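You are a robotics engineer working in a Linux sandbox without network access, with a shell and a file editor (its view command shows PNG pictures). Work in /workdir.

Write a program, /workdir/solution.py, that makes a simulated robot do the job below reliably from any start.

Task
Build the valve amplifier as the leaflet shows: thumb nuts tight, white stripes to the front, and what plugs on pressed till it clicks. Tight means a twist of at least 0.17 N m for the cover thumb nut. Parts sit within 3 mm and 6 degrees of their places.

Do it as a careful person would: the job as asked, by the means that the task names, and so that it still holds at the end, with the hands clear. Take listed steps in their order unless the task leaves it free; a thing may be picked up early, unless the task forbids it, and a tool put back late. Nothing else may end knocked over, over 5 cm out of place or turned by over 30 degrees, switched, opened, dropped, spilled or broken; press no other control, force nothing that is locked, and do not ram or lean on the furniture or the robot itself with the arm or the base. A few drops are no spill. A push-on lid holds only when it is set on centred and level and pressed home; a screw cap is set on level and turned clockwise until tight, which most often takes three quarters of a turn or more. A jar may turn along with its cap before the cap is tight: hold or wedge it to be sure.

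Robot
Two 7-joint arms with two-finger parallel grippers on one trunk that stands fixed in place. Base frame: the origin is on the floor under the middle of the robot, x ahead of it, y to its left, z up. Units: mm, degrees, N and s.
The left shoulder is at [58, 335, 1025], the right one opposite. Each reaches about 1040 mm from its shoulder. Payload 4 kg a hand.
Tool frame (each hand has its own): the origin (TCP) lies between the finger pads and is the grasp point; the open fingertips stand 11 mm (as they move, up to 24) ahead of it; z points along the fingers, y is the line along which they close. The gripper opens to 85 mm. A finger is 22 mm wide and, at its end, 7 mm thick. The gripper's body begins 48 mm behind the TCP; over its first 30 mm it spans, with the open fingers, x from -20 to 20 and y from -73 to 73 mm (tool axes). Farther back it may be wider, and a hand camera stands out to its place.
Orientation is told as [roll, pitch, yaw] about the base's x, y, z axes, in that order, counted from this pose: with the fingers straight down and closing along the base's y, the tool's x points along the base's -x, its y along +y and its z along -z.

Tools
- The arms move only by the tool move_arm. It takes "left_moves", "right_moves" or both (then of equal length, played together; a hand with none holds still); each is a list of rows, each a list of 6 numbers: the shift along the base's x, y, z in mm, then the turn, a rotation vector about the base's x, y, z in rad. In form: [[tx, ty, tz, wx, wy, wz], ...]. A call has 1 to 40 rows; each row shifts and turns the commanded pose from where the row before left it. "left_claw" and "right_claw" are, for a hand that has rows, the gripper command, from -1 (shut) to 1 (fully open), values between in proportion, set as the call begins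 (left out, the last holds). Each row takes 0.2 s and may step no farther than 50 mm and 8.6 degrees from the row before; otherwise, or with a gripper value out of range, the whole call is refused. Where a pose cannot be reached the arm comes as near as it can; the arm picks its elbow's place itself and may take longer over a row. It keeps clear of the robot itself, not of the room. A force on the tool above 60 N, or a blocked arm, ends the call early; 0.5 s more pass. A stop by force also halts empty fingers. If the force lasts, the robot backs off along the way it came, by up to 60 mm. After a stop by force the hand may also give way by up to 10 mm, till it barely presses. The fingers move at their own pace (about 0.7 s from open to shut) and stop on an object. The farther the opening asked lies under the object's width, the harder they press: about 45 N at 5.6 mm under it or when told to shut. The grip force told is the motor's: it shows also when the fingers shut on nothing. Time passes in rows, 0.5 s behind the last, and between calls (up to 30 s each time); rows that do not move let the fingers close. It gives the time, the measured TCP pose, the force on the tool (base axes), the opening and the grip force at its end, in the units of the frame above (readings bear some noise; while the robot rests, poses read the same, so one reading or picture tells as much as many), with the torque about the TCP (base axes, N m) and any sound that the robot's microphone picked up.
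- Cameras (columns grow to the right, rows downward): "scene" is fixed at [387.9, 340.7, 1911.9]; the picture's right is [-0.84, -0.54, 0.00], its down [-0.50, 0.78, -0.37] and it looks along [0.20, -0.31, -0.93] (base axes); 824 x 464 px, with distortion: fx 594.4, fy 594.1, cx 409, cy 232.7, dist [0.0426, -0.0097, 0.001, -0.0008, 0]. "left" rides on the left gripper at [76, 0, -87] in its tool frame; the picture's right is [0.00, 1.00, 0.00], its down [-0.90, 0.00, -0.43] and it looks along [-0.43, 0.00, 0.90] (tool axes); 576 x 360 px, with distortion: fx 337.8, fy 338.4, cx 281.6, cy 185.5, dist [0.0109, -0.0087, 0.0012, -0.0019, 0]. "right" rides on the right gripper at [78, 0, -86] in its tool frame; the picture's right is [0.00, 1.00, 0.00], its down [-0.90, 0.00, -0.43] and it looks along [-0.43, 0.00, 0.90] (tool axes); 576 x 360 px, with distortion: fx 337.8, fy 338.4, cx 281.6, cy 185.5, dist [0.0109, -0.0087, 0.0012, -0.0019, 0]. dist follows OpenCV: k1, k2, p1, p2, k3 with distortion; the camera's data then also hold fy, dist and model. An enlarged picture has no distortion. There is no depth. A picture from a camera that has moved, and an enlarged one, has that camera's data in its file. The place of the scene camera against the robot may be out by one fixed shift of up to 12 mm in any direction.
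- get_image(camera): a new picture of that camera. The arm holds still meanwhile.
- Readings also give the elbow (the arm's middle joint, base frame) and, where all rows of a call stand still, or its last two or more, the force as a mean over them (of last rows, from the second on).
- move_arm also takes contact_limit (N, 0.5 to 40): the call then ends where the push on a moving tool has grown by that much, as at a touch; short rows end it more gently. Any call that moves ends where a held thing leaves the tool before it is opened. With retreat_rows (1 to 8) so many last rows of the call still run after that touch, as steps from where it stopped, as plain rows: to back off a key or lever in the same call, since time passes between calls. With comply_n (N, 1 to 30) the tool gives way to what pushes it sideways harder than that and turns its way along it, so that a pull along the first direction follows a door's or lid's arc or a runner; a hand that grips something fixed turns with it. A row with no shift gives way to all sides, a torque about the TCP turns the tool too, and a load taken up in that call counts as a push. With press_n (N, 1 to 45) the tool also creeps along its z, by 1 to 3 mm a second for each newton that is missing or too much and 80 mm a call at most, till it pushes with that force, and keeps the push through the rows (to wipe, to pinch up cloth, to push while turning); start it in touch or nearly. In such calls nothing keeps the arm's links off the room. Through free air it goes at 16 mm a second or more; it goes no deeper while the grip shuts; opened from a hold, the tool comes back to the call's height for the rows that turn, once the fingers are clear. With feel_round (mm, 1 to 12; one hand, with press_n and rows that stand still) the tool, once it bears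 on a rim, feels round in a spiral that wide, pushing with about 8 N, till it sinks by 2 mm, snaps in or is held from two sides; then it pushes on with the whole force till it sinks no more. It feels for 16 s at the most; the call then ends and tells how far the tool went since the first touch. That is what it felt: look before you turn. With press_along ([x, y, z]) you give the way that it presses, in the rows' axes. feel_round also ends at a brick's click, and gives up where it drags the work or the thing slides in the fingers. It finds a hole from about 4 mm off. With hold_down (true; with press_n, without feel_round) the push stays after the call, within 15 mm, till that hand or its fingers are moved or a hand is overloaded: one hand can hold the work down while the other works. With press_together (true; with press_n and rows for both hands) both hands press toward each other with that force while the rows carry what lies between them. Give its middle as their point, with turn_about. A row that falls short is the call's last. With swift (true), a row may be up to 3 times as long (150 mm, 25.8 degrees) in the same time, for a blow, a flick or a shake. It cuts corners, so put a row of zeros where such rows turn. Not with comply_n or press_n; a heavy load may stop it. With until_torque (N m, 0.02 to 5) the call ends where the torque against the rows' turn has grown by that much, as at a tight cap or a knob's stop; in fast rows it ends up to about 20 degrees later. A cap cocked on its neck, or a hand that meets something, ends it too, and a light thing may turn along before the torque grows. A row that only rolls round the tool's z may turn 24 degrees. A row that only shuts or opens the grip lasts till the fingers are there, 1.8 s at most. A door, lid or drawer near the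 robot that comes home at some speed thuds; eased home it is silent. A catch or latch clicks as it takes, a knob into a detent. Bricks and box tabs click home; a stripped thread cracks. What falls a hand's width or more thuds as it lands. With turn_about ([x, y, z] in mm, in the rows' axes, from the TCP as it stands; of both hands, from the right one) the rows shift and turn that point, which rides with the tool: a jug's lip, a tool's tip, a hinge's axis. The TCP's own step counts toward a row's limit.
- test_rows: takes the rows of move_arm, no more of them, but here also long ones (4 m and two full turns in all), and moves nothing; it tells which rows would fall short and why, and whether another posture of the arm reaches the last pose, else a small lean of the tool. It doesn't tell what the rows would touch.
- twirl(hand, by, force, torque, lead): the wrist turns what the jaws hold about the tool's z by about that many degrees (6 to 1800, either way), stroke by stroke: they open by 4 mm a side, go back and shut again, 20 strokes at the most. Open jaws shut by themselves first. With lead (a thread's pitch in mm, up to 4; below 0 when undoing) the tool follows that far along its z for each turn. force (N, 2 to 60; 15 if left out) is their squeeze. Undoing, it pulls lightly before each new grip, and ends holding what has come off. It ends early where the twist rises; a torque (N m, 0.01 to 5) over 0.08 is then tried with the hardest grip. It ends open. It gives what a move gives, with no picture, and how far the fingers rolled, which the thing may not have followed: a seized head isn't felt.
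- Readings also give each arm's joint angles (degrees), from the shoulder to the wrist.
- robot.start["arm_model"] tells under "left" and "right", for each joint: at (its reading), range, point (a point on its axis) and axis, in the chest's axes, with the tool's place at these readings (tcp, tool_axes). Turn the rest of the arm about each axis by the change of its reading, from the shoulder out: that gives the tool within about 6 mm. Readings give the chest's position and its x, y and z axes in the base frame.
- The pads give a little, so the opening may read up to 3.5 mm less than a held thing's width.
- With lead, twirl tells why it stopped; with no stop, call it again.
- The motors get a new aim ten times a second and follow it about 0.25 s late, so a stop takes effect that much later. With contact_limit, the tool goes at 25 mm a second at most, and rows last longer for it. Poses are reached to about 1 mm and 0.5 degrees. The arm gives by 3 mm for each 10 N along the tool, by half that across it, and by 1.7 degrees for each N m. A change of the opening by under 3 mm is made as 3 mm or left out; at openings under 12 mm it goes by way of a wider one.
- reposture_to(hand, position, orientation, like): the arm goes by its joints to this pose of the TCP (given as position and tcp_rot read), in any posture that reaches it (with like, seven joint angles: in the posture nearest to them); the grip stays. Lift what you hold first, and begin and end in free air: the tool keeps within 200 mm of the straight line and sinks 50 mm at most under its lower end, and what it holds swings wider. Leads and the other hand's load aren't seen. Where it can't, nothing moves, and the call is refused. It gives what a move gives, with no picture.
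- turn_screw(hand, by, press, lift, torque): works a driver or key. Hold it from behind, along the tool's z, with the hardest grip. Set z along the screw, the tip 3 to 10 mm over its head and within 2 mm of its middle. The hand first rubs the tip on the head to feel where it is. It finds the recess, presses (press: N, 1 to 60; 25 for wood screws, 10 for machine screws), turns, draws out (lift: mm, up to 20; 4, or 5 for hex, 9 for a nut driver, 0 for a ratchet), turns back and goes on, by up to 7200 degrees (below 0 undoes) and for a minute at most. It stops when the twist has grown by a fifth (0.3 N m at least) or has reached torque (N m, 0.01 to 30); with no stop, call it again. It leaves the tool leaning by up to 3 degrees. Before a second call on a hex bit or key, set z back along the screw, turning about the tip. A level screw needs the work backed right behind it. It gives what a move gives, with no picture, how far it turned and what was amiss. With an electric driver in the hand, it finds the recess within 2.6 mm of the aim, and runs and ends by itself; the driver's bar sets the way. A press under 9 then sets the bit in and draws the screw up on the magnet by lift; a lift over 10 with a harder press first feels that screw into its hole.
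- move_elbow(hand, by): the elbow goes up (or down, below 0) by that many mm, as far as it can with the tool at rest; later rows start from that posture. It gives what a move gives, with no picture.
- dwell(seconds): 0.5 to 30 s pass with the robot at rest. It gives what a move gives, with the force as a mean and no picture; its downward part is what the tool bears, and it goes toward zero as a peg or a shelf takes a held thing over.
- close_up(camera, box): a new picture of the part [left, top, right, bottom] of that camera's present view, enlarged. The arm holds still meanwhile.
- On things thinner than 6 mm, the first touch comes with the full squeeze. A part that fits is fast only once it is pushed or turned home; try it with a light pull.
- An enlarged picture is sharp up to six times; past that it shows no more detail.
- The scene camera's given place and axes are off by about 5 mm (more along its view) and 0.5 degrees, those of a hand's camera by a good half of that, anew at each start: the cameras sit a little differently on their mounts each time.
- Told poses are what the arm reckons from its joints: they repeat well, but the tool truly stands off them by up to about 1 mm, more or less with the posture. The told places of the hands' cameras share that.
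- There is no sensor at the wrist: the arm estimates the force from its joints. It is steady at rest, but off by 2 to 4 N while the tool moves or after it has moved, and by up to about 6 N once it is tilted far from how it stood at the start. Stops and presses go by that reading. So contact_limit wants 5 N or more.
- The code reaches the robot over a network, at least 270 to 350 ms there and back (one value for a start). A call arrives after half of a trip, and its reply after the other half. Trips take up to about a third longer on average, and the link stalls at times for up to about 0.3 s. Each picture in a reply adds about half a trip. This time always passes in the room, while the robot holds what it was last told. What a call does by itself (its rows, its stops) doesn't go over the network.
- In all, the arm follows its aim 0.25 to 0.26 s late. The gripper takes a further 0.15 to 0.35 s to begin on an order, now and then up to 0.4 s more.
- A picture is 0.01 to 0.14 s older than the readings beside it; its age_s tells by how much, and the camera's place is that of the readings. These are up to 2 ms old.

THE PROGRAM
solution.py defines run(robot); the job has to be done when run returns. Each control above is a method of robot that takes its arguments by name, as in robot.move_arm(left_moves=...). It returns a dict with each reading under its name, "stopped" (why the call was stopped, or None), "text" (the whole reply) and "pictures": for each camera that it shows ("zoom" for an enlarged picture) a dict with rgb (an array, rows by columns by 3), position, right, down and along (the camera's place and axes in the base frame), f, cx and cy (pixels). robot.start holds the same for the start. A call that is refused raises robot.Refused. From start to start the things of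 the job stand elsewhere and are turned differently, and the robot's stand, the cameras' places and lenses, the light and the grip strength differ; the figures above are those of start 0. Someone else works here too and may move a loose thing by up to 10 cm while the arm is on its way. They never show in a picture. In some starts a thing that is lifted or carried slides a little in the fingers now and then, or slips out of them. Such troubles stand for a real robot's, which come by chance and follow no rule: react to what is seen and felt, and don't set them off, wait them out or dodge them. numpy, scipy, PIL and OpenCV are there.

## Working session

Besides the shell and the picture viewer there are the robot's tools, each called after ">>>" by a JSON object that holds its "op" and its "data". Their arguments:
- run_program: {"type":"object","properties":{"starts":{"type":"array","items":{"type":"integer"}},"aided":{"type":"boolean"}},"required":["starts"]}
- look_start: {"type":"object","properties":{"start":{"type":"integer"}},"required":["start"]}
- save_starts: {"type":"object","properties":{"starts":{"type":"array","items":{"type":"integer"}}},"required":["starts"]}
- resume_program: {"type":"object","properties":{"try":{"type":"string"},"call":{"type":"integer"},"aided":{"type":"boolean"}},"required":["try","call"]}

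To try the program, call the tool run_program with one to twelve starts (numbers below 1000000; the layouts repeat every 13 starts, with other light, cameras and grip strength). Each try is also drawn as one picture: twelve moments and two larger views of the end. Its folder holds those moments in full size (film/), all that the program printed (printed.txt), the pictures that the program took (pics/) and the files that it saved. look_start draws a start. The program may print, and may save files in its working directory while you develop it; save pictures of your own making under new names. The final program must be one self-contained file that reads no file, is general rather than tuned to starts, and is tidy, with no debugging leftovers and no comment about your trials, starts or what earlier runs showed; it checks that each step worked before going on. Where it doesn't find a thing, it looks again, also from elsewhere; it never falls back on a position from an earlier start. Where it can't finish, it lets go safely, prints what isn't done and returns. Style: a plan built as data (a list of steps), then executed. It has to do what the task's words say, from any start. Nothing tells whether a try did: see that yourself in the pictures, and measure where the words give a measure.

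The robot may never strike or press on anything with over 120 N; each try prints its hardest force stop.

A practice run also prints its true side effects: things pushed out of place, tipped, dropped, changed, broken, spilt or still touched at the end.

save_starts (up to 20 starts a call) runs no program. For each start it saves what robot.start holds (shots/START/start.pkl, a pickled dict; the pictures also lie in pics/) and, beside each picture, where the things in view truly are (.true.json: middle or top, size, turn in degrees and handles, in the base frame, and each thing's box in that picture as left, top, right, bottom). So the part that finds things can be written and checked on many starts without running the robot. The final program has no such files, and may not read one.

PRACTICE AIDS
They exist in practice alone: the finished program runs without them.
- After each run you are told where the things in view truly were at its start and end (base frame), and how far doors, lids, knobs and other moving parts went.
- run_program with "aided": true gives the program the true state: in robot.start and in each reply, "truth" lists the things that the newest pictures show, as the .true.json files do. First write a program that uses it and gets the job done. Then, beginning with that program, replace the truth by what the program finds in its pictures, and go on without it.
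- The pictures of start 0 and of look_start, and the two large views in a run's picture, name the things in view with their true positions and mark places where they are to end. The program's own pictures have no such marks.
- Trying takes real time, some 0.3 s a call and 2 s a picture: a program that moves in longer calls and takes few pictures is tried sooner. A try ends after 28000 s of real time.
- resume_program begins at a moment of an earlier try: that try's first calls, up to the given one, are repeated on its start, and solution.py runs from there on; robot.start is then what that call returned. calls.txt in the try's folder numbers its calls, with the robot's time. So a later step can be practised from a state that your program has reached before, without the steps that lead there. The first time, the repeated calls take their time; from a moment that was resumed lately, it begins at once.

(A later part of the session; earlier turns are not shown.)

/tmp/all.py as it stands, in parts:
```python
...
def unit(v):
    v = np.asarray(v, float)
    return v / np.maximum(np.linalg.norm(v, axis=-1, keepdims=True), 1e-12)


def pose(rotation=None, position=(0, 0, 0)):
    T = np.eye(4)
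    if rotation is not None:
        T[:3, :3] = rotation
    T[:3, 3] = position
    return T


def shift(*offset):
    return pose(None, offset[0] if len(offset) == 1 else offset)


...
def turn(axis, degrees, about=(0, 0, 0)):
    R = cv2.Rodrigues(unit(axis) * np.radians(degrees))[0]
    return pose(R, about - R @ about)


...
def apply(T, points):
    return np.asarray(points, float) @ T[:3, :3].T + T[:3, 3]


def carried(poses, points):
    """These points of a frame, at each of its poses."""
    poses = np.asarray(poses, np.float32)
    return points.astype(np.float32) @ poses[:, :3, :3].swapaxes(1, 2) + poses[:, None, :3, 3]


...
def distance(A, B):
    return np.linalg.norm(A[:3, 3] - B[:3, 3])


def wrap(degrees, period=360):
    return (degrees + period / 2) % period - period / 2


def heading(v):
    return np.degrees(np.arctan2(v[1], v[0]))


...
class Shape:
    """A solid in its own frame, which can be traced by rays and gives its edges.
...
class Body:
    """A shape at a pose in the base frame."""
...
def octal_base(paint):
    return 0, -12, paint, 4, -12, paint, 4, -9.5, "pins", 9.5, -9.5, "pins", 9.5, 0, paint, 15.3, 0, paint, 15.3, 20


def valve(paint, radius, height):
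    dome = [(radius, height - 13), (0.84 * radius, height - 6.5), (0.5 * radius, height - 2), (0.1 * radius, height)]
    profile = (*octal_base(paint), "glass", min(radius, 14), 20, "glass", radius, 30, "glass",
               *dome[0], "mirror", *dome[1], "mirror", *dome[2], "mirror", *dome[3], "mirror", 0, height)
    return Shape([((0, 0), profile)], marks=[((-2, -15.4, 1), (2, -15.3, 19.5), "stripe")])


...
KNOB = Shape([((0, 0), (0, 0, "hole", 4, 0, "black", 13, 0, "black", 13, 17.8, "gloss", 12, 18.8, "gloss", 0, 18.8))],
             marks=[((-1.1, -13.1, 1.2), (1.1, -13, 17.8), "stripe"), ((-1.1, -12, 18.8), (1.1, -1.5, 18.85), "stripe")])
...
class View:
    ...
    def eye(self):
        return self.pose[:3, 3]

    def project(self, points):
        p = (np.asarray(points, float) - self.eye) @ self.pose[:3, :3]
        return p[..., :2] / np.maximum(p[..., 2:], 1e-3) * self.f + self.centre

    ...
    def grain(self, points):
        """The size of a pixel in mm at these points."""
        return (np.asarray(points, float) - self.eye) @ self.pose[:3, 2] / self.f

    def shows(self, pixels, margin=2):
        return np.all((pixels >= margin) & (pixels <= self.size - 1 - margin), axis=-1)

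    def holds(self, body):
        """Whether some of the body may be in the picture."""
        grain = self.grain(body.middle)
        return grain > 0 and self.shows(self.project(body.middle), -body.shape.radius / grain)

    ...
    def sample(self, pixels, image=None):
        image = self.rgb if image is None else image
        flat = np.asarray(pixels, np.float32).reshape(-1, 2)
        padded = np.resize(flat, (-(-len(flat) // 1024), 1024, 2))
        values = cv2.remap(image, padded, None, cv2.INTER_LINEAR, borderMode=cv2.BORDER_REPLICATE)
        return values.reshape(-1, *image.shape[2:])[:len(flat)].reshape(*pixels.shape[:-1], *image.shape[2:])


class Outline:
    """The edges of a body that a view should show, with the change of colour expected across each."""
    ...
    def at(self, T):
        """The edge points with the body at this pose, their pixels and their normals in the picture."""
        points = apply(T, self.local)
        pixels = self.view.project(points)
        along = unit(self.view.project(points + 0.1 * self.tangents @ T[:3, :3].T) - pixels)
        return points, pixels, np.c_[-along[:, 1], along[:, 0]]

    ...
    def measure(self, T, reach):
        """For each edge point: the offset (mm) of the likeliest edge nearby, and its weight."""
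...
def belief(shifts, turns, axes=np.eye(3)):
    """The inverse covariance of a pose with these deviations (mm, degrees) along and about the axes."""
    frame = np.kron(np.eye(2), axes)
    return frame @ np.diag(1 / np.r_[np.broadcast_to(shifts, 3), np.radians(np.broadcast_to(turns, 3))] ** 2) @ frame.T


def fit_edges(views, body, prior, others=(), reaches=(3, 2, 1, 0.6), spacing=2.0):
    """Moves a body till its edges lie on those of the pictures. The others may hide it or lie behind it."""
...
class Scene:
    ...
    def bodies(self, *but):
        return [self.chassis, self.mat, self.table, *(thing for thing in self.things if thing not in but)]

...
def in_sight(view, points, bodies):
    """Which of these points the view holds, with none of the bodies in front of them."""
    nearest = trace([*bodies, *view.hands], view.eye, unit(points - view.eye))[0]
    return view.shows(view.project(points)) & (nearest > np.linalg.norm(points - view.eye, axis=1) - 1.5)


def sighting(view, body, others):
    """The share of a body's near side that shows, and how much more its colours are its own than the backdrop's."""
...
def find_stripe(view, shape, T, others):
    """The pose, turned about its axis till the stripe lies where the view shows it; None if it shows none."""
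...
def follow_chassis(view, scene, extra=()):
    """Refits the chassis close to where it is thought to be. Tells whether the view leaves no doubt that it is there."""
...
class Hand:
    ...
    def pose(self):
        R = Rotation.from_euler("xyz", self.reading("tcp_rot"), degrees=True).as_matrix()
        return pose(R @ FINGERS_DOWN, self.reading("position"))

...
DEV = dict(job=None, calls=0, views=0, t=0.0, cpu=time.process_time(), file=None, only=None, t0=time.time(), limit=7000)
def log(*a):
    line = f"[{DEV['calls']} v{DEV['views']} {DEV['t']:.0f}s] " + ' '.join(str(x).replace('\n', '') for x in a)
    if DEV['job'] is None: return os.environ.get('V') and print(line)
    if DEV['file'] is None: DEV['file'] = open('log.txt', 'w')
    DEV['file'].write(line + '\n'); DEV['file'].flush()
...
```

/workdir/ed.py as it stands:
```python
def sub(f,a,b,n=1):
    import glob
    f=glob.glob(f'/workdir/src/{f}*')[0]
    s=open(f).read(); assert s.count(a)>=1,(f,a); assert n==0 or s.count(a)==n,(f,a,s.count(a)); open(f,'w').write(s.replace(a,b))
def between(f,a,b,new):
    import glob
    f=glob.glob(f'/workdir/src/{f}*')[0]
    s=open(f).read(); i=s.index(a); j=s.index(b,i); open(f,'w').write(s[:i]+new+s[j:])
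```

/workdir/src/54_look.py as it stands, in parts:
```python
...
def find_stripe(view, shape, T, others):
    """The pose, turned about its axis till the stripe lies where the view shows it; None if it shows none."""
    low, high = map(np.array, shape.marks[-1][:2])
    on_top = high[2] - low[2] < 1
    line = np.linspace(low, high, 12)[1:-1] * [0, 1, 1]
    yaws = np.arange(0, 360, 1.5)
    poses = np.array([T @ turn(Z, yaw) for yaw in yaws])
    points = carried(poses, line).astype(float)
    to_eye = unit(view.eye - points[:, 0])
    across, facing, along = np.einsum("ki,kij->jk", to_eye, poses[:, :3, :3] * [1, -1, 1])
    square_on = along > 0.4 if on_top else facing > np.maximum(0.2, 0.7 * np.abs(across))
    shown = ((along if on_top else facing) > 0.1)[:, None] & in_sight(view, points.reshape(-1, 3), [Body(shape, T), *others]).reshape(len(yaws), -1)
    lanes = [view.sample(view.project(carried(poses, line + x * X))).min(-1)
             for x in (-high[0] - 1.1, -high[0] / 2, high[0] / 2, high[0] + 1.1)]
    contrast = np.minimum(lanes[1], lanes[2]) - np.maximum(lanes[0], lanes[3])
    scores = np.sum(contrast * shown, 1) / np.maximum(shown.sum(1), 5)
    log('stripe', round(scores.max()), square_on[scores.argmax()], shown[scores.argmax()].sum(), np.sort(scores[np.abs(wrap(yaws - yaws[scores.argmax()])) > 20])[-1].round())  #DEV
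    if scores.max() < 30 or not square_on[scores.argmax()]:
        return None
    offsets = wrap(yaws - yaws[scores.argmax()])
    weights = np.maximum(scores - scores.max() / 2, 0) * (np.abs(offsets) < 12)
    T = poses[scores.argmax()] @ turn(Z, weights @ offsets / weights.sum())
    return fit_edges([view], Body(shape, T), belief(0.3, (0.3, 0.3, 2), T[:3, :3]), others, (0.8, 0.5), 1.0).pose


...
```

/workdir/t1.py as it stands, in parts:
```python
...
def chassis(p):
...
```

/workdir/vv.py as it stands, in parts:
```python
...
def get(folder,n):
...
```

View /workdir/view/vv.png

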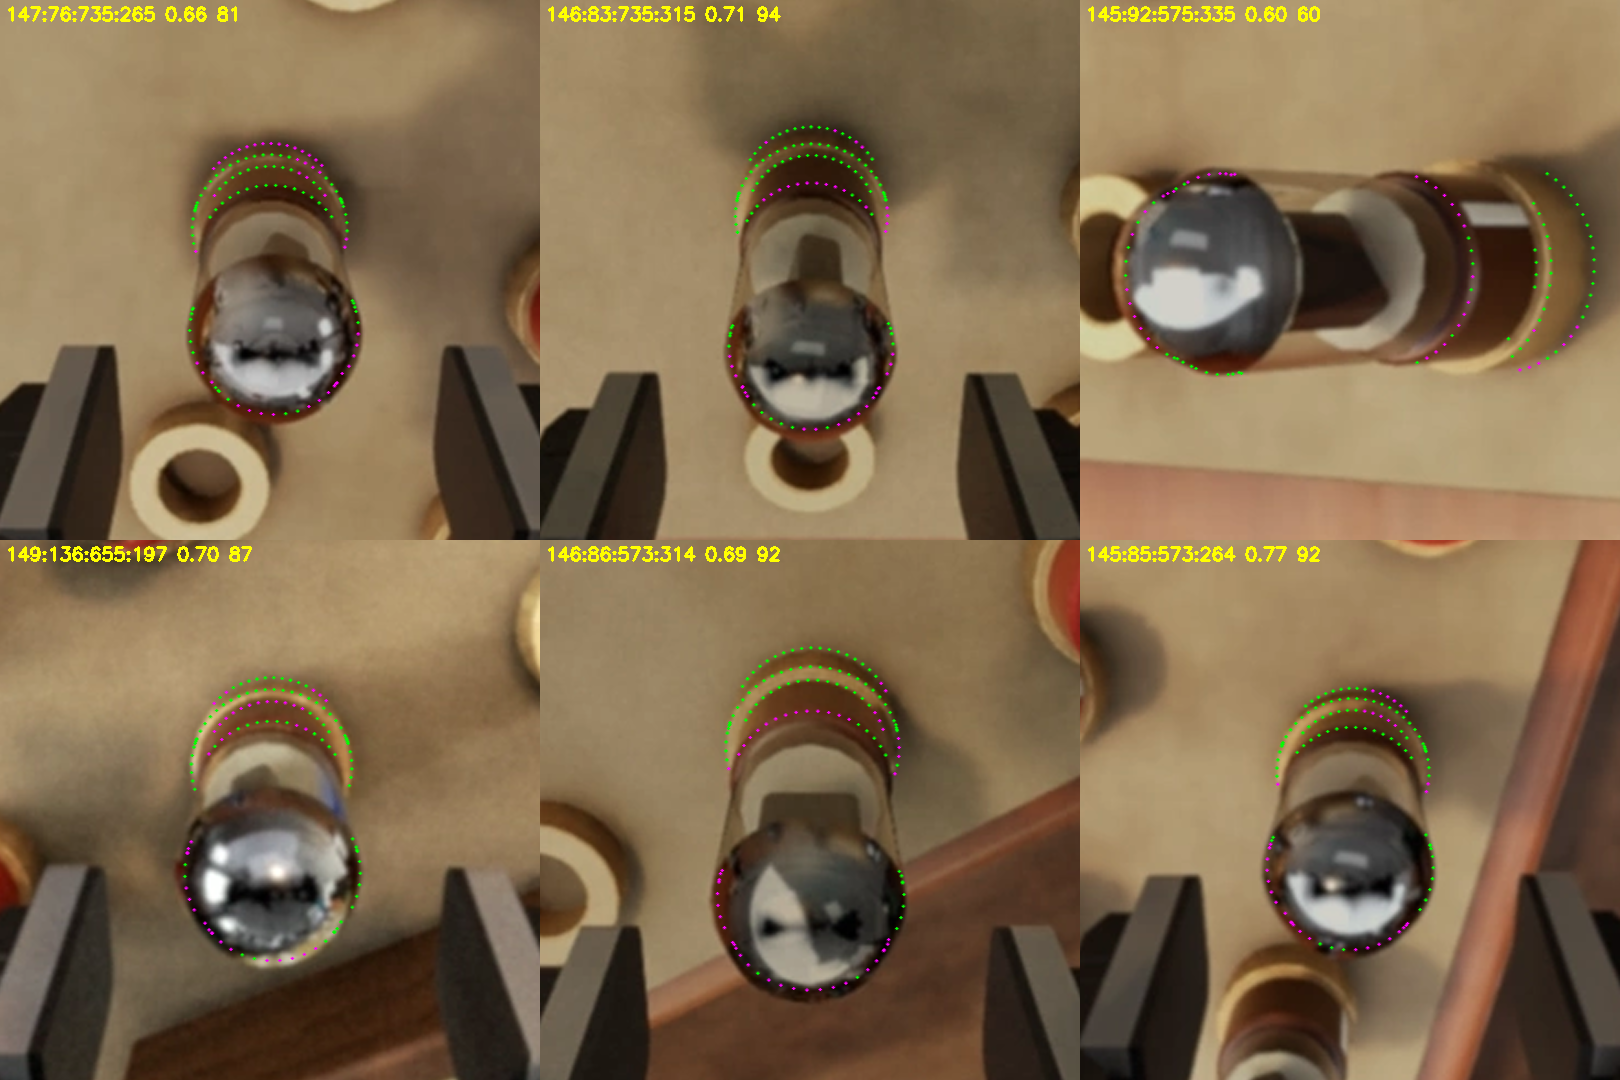

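```bash
cd /workdir && cat > t62.py <<'EOF'
# signed residuals (outward) of the valve edges
import sys,glob,collections
from vv import *
R=collections.defaultdict(list)
for folder in sys.argv[1:]:
    N=len(glob.glob(folder+'/v/*.pkl'))
    for n in range(36,min(N,135),2):
        v,S,held,d=get(folder,n)
        if S is None: continue
        for t in list(S.things):
            if not t.kind.plug or not t.upright or not v.holds(t) or v.grain(t.middle)>0.42: continue
            if t.mounted:
                follow_chassis(v,S,[held] if held else []); seat=min(t.kind.seats,key=lambda s:distance(S.chassis.pose@s,t.pose)); T=S.chassis.pose@seat
            else:
                fit=S.fit(t,[v],3,[held] if held else []); T=fit.pose
                if fit.support<0.6 or fit.count<40: continue
            b=Body(t.shape,T); o=Outline(v,b,S.bodies(t)+([held] if held else []),2)
            if len(o.local)<4: continue
            off,w=o.measure(T,2.0); P,px,nn=o.at(T); g=v.grain(P)
            out=unit(o.local*[1,1,0])@T[:3,:3].T
            s=np.sum((v.project(P+0.1*out)-px)*nn,1)*g/0.1; up=np.sum((v.project(P+0.1*Z)-px)*nn,1)*g/0.1
            for l,tan,a,ww,ss,uu in zip(o.local,o.tangents,off,w,s,up):
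                side=abs(tan[2])>0.2
                key=(t.kind.name,'side' if side else 'ring',round(l[2]/4)*4 if side else round(l[2],1),0 if side else round(np.hypot(*l[:2]),1))
                R[key].append((a,ww,ss,uu))
for k in sorted(R):
    a,w,s,u=np.array(R[k]).T
    if len(a)<40: continue
    ok=w>0.3; sg=np.sign(s)
    A=np.c_[s,u][ok]; x=np.zeros(2)
    for _ in range(8):
        ww=1/(1+((a[ok]-A@x)/0.5)**2); x=np.linalg.solve(A.T@(A*ww[:,None])+np.eye(2)*2,A.T@(ww*a[ok]))
    print(k,len(a),'seen',ok.mean().round(2),'out',np.median((a*sg)[ok]).round(2),'mad',np.median(np.abs((a*sg)[ok]-np.median((a*sg)[ok]))).round(2),'dr,dz',x.round(2).tolist())
EOF
OMP_NUM_THREADS=1 python3 t62.py runs/021_start14{4,5,6,9} | cut -c1-130
```

```text
('capacitor', 'ring', np.float64(0.0), np.float64(15.3)) 975 seen 1.0 out 0.08 mad 0.14 dr,dz [0.08, -0.11]
('capacitor', 'ring', np.float64(20.0), np.float64(15.3)) 1097 seen 1.0 out 0.06 mad 0.35 dr,dz [-0.12, -0.67]
('capacitor', 'ring', np.float64(57.0), np.float64(14.9)) 1271 seen 0.98 out 0.13 mad 0.11 dr,dz [0.15, 0.07]
('capacitor', 'ring', np.float64(59.0), np.float64(11.5)) 1572 seen 1.0 out 0.11 mad 0.1 dr,dz [0.14, 0.22]
('capacitor', 'ring', np.float64(59.0), np.float64(13.3)) 266 seen 0.98 out 0.13 mad 0.17 dr,dz [0.46, -0.37]
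('capacitor', 'side', 12, 0) 46 seen 1.0 out 0.05 mad 0.09 dr,dz [0.05, -0.0]
('capacitor', 'side', 16, 0) 156 seen 0.99 out 0.2 mad 0.1 dr,dz [0.21, -0.0]
('capacitor', 'side', 20, 0) 97 seen 0.98 out 0.23 mad 0.1 dr,dz [0.23, -0.0]
('capacitor', 'side', 24, 0) 86 seen 1.0 out 0.03 mad 0.1 dr,dz [0.05, -0.0]
('capacitor', 'side', 28, 0) 86 seen 1.0 out -0.03 mad 0.06 dr,dz [-0.01, -0.0]
('capacitor', 'side', 32, 0) 89 seen 1.0 out -0.02 mad 0.06 dr,dz [-0.02, -0.0]
('capacitor', 'side', 36, 0) 90 seen 1.0 out -0.02 mad 0.05 dr,dz [-0.01, 0.0]
('capacitor', 'side', 40, 0) 90 seen 1.0 out -0.01 mad 0.06 dr,dz [-0.01, -0.0]
('capacitor', 'side', 44, 0) 93 seen 1.0 out -0.01 mad 0.05 dr,dz [-0.02, 0.0]
('capacitor', 'side', 48, 0) 95 seen 1.0 out -0.02 mad 0.06 dr,dz [-0.03, -0.0]
('capacitor', 'side', 52, 0) 139 seen 1.0 out 0.03 mad 0.09 dr,dz [0.03, 0.0]
('capacitor', 'side', 56, 0) 132 seen 0.99 out 0.08 mad 0.09 dr,dz [0.11, -0.01]
('driver valve', 'ring', np.float64(0.0), np.float64(15.3)) 1147 seen 0.99 out -0.08 mad 0.13 dr,dz [0.06, 0.47]
('driver valve', 'ring', np.float64(20.0), np.float64(15.3)) 936 seen 0.98 out 0.52 mad 0.28 dr,dz [0.29, -0.58]
('driver valve', 'ring', np.float64(44.0), np.float64(13.0)) 287 seen 1.0 out 0.41 mad 0.28 dr,dz [0.32, 0.65]
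('driver valve', 'ring', np.float64(50.5), np.float64(10.9)) 288 seen 1.0 out 0.33 mad 0.68 dr,dz [0.63, -0.44]
('driver valve', 'side', 0, 0) 44 seen 1.0 out 0.02 mad 0.1 dr,dz [0.01, -0.0]
('driver valve', 'side', 4, 0) 84 seen 1.0 out 0.07 mad 0.08 dr,dz [0.05, 0.0]
('driver valve', 'side', 8, 0) 81 seen 1.0 out 0.07 mad 0.07 dr,dz [0.06, -0.0]
('driver valve', 'side', 12, 0) 83 seen 1.0 out 0.04 mad 0.06 dr,dz [0.03, -0.0]
('driver valve', 'side', 16, 0) 54 seen 1.0 out 0.03 mad 0.08 dr,dz [0.04, -0.0]
('driver valve', 'side', 40, 0) 40 seen 1.0 out 0.1 mad 0.24 dr,dz [0.1, 0.0]
('driver valve', 'side', 44, 0) 93 seen 1.0 out 0.23 mad 0.33 dr,dz [0.25, 0.33]
('driver valve', 'side', 48, 0) 103 seen 1.0 out 0.64 mad 0.44 dr,dz [0.55, 0.18]
('power valve', 'ring', np.float64(0.0), np.float64(15.3)) 1314 seen 0.99 out -0.03 mad 0.13 dr,dz [0.04, 0.29]
('power valve', 'ring', np.float64(20.0), np.float64(15.3)) 1140 seen 0.95 out 0.24 mad 0.52 dr,dz [0.29, -0.08]
('power valve', 'ring', np.float64(64.0), np.float64(14.0)) 428 seen 1.0 out 0.37 mad 0.29 dr,dz [0.33, 0.5]
('power valve', 'ring', np.float64(70.5), np.float64(11.8)) 417 seen 1.0 out 0.53 mad 0.64 dr,dz [0.83, -0.46]
('power valve', 'ring', np.float64(75.0), np.float64(7.0)) 41 seen 1.0 out 0.94 mad 0.37 dr,dz [0.35, 0.64]
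('power valve', 'side', 0, 0) 49 seen 1.0 out -0.03 mad 0.16 dr,dz [-0.08, -0.0]
('power valve', 'side', 4, 0) 98 seen 1.0 out -0.02 mad 0.13 dr,dz [-0.06, -0.0]
('power valve', 'side', 8, 0) 100 seen 1.0 out -0.03 mad 0.13 dr,dz [-0.04, -0.0]
('power valve', 'side', 12, 0) 101 seen 0.99 out -0.03 mad 0.09 dr,dz [-0.06, -0.0]
('power valve', 'side', 16, 0) 56 seen 0.98 out -0.0 mad 0.12 dr,dz [-0.03, -0.0]
('power valve', 'side', 60, 0) 65 seen 1.0 out 0.15 mad 0.2 dr,dz [0.15, 0.0]
('power valve', 'side', 64, 0) 113 seen 1.0 out 0.28 mad 0.28 dr,dz [0.28, 0.39]
('power valve', 'side', 68, 0) 131 seen 1.0 out 0.75 mad 0.4 dr,dz [0.68, 0.24]
('rectifier', 'ring', np.float64(0.0), np.float64(15.3)) 209 seen 0.97 out -0.1 mad 0.22 dr,dz [0.06, 0.68]
('rectifier', 'ring', np.float64(20.0), np.float64(15.3)) 123 seen 0.98 out 0.08 mad 0.41 dr,dz [0.09, -0.14]
('rectifier', 'ring', np.float64(78.0), np.float64(18.0)) 169 seen 1.0 out 0.07 mad 0.21 dr,dz [0.04, 0.56]
('rectifier', 'ring', np.float64(84.5), np.float64(15.1)) 54 seen 0.98 out 0.59 mad 0.53 dr,dz [0.59, -0.08]
```

```bash
cd /workdir && cat > e5.py <<'EOF'
from ed import *
between('30', 'def valve(', 'CAPACITOR =', '''def valve(paint, radius, height):
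    dome = [value for angle in np.radians([0, 20, 40, 60, 78])
            for value in (radius * np.cos(angle), height - 13 + 13 * np.sin(angle), "mirror")]
    profile = (*octal_base(paint), "glass", min(radius, 14), 20, "glass", radius, 30, "glass", *dome, 0, height)
    return Shape([((0, 0), profile)], marks=[((-2, -15.4, 1), (2, -15.3, 19.5), "stripe")])


RECTIFIER, POWER_VALVE, DRIVER = valve("black", 18.2, 91.3), valve("brown", 14.4, 77.3), valve("red", 13.4, 57.3)
''')
EOF
python3 e5.py; export OMP_NUM_THREADS=1; R="runs/021_start144 runs/021_start145 runs/021_start146 runs/021_start147 runs/021_start149"
(python3 t62.py runs/021_start14{4,5,6,9} | grep -v capac | sed 's/np.float64//g' | awk '$0 ~ /\((4[0-9]|[5-9][0-9])\.|side., [4-9][0-9]/' | cut -c1-120 > o1.txt & python3 t60.py $R > o2.txt; wait); cat o1.txt o2.txt
```

```text
('driver valve', 'ring', (44.3), (13.4)) 276 seen 1.0 out 0.01 mad 0.13 dr,dz [-0.01, 0.34]
('driver valve', 'ring', (48.7), (12.6)) 460 seen 1.0 out -0.01 mad 0.26 dr,dz [0.03, -0.09]
('driver valve', 'ring', (52.7), (10.3)) 233 seen 1.0 out 0.1 mad 0.64 dr,dz [0.09, 0.02]
('driver valve', 'side', 40, 0) 58 seen 1.0 out -0.15 mad 0.17 dr,dz [-0.16, 0.0]
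('driver valve', 'side', 44, 0) 153 seen 1.0 out -0.0 mad 0.18 dr,dz [-0.02, 0.37]
('driver valve', 'side', 48, 0) 123 seen 0.99 out 0.04 mad 0.22 dr,dz [0.03, 0.05]
('driver valve', 'side', 52, 0) 56 seen 1.0 out 0.12 mad 0.53 dr,dz [0.09, 0.09]
('power valve', 'ring', (64.3), (14.4)) 373 seen 1.0 out 0.02 mad 0.1 dr,dz [0.01, 0.3]
('power valve', 'ring', (68.7), (13.5)) 590 seen 1.0 out 0.02 mad 0.27 dr,dz [-0.01, 0.18]
('power valve', 'ring', (72.7), (11.0)) 221 seen 1.0 out 0.44 mad 0.63 dr,dz [0.46, 0.08]
('power valve', 'side', 60, 0) 72 seen 1.0 out -0.1 mad 0.09 dr,dz [-0.12, -0.0]
('power valve', 'side', 64, 0) 168 seen 1.0 out -0.02 mad 0.16 dr,dz [-0.02, 0.32]
('power valve', 'side', 68, 0) 121 seen 1.0 out 0.11 mad 0.25 dr,dz [0.09, 0.0]
('power valve', 'side', 72, 0) 43 seen 1.0 out 0.01 mad 0.48 dr,dz [0.03, 0.05]
('rectifier', 'ring', (78.3), (18.2)) 130 seen 1.0 out -0.15 mad 0.2 dr,dz [-0.17, 0.08]
('rectifier', 'ring', (82.7), (17.1)) 106 seen 1.0 out -0.08 mad 0.21 dr,dz [0.0, -0.18]
261 mean [-0.2  0.   0.7] sd [0.9 0.7 0.7] r pct [0.9 1.7 2.2 4.6] support pct [0.6 0.6 0.7 0.8] bad accepted 3 rejected 19
   [145.0, 43.0, -4.46, -1.23, 1.47, 1.0, 5.0, 0.51]
   [147.0, 109.0, -3.25, 1.07, 1.21, 0.78, 59.0, 0.58]
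   [147.0, 97.0, -1.33, -2.92, 1.28, 0.56, 60.0, 0.89]
   [145.0, 41.0, -2.44, -1.66, 1.46, 0.58, 56.0, 0.72]
   [145.0, 103.0, -2.67, -0.21, 1.41, 0.72, 111.0, 0.8]
   [145.0, 41.0, -1.86, -1.61, 1.48, 0.72, 113.0, 0.88]
```

```bash
cd /workdir && cat > e6.py <<'EOF'
from ed import *
sub('30','valve("black", 18.2, 91.3)','valve("black", 18.1, 91.3)')
sub('54', '''facing > np.maximum(0.2, 0.7 * np.abs(across))''', '''facing > np.maximum(0.13, 0.7 * np.abs(across))''')
sub('54', '''    return fit_edges([view], Body(shape, T), belief(0.3, (0.3, 0.3, 2), T[:3, :3]), others, (0.8, 0.5), 1.0).pose
''', '''    if on_top and not os.environ.get('OLD'):
        return along_stripe(view, T, line, [Body(shape, T), *others])
    return fit_edges([view], Body(shape, T), belief(0.3, (0.3, 0.3, 2), T[:3, :3]), others, (0.8, 0.5), 1.0).pose


def along_stripe(view, T, line, bodies):
    """The pose, turned as the stripe on its top runs, wherever its middle may be; None if too little of it shows."""
    across = np.linspace(-3, 3, 41)
    for _ in range(2):
        points = apply(T, line[:, None] + across[:, None] * X)
        light = view.sample(view.project(points)).min(-1)
        light -= np.linspace(light[:, :3].mean(1), light[:, -3:].mean(1), len(across)).T
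        rows = in_sight(view, points[:, 10::10].reshape(-1, 3), bodies).reshape(len(line), -1).all(1) & (light.max(1) > 25)
        if rows.sum() < 6:
            return None
        weights = np.clip(light[rows] / light[rows].max(1, keepdims=True) - 0.35, 0, 0.3)
        T = T @ turn(Z, -np.degrees(np.arctan(np.polyfit(line[rows, 1], weights @ across / weights.sum(1), 1)[0])))
    return T
''')
EOF
python3 e6.py; cat > t63.py <<'EOF'
# knob stripe angle against the truth
import sys,glob
from vv import *
rows=[]; fails=[]
for folder in sys.argv[1:]:
    N=len(glob.glob(folder+'/v/*.pkl'))
    for n in range(max(12,N-75),N+1):
        v,S,held,d=get(folder,n)
        if S is None: continue
        tr=[x for x in d['truth'] if 'knob' in x['name'] and x['tilt']<4]
        for t in list(S.things)+([held] if held else []):
            if t.kind.shape is not KNOB or not t.upright or not v.holds(t) or v.grain(t.middle)>0.4: continue
            c=[x for x in tr if np.linalg.norm(t.middle-x['centre'])<7]
            others=S.bodies(t)+([held] if held and held is not t else [])
            if not c or sighting(v,t,others)[0]<0.5: continue
            T=fit_edges([v],t,belief(1.5,(1.5,1.5,3)),others,(2.5,1.5,0.8),1.5).pose
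            T=find_stripe(v,KNOB,T,others)
            if T is None: fails.append((folder[-3:],n)); continue
            rows.append((int(folder[-3:]),n,wrap(heading(T[:3,0])-c[0]['yaw']),t is held,t.mounted,v.grain(t.middle)))
o=np.array(rows); print(len(o),'mean',o[:,2].mean().round(2),'sd',o[:,2].std().round(2),np.percentile(np.abs(o[:,2]),[50,90,100]).round(1),'fails',fails)
for a in o[np.argsort(-np.abs(o[:,2]))[:6]]: print('  ',a.round(2).tolist())
EOF
export OMP_NUM_THREADS=1; R=$(ls -d runs/021_start14{3,5,6,7,8,9}); (OLD=1 python3 t63.py $R > o1.txt 2>&1 & python3 t63.py $R > o2.txt 2>&1; wait); cat o1.txt o2.txt | cut -c1-300
```

```text
68 mean 0.02 sd 1.65 [1.  2.3 6.3] fails [('143', 123), ('143', 124), ('143', 127), ('143', 128), ('148', 119), ('148', 120), ('148', 121), ('148', 122), ('148', 159)]
   [148.0, 107.0, 6.3, 0.0, 0.0, 0.24]
   [148.0, 108.0, 5.86, 0.0, 0.0, 0.26]
   [149.0, 193.0, 4.78, 0.0, 0.0, 0.25]
   [149.0, 194.0, 2.7, 0.0, 0.0, 0.26]
   [149.0, 196.0, 2.6, 0.0, 0.0, 0.13]
   [149.0, 195.0, 2.48, 0.0, 0.0, 0.26]
66 mean 0.15 sd 2.79 [ 0.6  1.  21.9] fails [('143', 123), ('143', 124), ('143', 127), ('143', 128), ('147', 217), ('148', 119), ('148', 120), ('148', 121), ('148', 122), ('148', 140), ('148', 159)]
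   [148.0, 123.0, 21.9, 0.0, 1.0, 0.28]
   [148.0, 107.0, 2.06, 0.0, 0.0, 0.24]
   [149.0, 196.0, -1.64, 0.0, 0.0, 0.13]
   [148.0, 108.0, 1.63, 0.0, 0.0, 0.26]
   [149.0, 195.0, -1.52, 0.0, 0.0, 0.26]
   [149.0, 194.0, -1.44, 0.0, 0.0, 0.26]
```

```bash
cd /workdir && cat > e7.py <<'EOF'
from ed import *
between('54', 'def find_stripe', 'def read_stripe', '''def stripe_scores(view, poses, line, half_width, bodies):
    """For each pose: how much lighter the picture is along this line than to both sides of it."""
    shown = in_sight(view, carried(poses, line).astype(float).reshape(-1, 3), bodies).reshape(len(poses), -1)
    lanes = [view.sample(view.project(carried(poses, line + x * X))).min(-1)
             for x in (-half_width - 1.1, -half_width / 2, half_width / 2, half_width + 1.1)]
    contrast = np.minimum(lanes[1], lanes[2]) - np.maximum(lanes[0], lanes[3])
    return np.sum(contrast * shown, 1) / np.maximum(shown.sum(1), 5)


def side_stripe(view, shape, T, others):
    """A plug's pose, turned till its stripe lies where the view shows it, or None; and whether it faces the view."""
    low, high = map(np.array, shape.marks[0][:2])
    line, yaws = np.linspace(low, high, 12)[1:-1] * [0, 1, 1], np.arange(0, 360, 1.5)
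    poses = np.array([T @ turn(Z, yaw) for yaw in yaws])
    to_eye = unit(view.eye - carried(poses, line)[:, 0])
    across, facing, _ = np.einsum("ki,kij->jk", to_eye, poses[:, :3, :3] * [1, -1, 1])
    scores = stripe_scores(view, poses, line, high[0], [Body(shape, T), *others]) * (facing > 0.08)
    best = scores.argmax()
    log('stripe', round(scores.max()), round(facing[best], 2), round(across[best], 2), np.sort(scores[np.abs(wrap(yaws - yaws[best])) > 20])[-1].round())  #DEV
    if scores[best] < 30:
        return None, False
    offsets = wrap(yaws - yaws[best])
    weights = np.maximum(scores - scores[best] / 2, 0) * (np.abs(offsets) < 12)
    T = poses[best] @ turn(Z, weights @ offsets / weights.sum())
    T = fit_edges([view], Body(shape, T), belief(0.3, (0.3, 0.3, 2), T[:3, :3]), others, (0.8, 0.5), 1.0).pose
    return T, facing[best] > max(0.13, 0.7 * abs(across[best]))


def top_stripe(view, T, others):
    """A knob's pose, turned as the stripe on its top runs, wherever that lies; None if the view shows none."""
    low, high = map(np.array, KNOB.marks[1][:2])
    line, bodies = np.linspace(low, high, 12)[1:-1] * [0, 1, 1], [Body(KNOB, T), *others]
    if unit(view.eye - T[:3, 3]) @ T[:3, 2] < 0.4:
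        return None
    poses = np.array([T @ turn(Z, yaw) @ shift(x * X) for yaw in range(0, 360, 4) for x in np.arange(-2.4, 2.5, 0.8)])
    scores = stripe_scores(view, poses, line, high[0], bodies)
    log('top stripe', round(scores.max()))  #DEV
    lane, across = poses[scores.argmax()], np.linspace(-2.6, 2.6, 41)
    for _ in range(2):
        points = apply(lane, line[:, None] + across[:, None] * X)
        light = view.sample(view.project(points)).min(-1)
        light -= np.linspace(light[:, :3].mean(1), light[:, -3:].mean(1), len(across)).T
        rows = in_sight(view, points[:, 10:31:10].reshape(-1, 3), bodies).reshape(len(line), -1).all(1)
        rows &= light.max(1) > max(25, 0.6 * np.median(light.max(1)))
        if rows.sum() < 6 or scores.max() < 25:
            return None
        weights = np.clip(light[rows] / light[rows].max(1, keepdims=True) - 0.35, 0, 0.3)
        slope, offset = np.polyfit(line[rows, 1], weights @ across / weights.sum(1), 1)
        lane = lane @ shift(offset * X) @ turn(Z, -np.degrees(np.arctan(slope)))
    return pose(lane[:3, :3], T[:3, 3])


def find_stripe(view, shape, T, others):
    """The pose, turned about its axis to its stripe; None if the view does not show that squarely."""
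    if shape is KNOB:
        return top_stripe(view, T, others)
    T, squarely = side_stripe(view, shape, T, others)
    return T if squarely else None


''')
EOF
python3 e7.py; export OMP_NUM_THREADS=1; R=$(ls -d runs/021_start14{3,5,6,7,8,9}); python3 t63.py $R 2>&1 | cut -c1-300; python3 vv.py runs/021_start148 119 122 123 140 159 107
```

```text
73 mean 0.66 sd 3.8 [ 0.6  1.2 21.8] fails [('147', 217), ('148', 121), ('148', 140), ('148', 159)]
   [148.0, 123.0, 21.79, 0.0, 1.0, 0.28]
   [148.0, 122.0, 17.04, 0.0, 1.0, 0.28]
   [148.0, 120.0, 13.44, 0.0, 1.0, 0.28]
   [148.0, 119.0, 10.56, 0.0, 1.0, 0.28]
   [149.0, 196.0, -1.68, 0.0, 0.0, 0.13]
   [149.0, 195.0, -1.51, 0.0, 0.0, 0.26]
```

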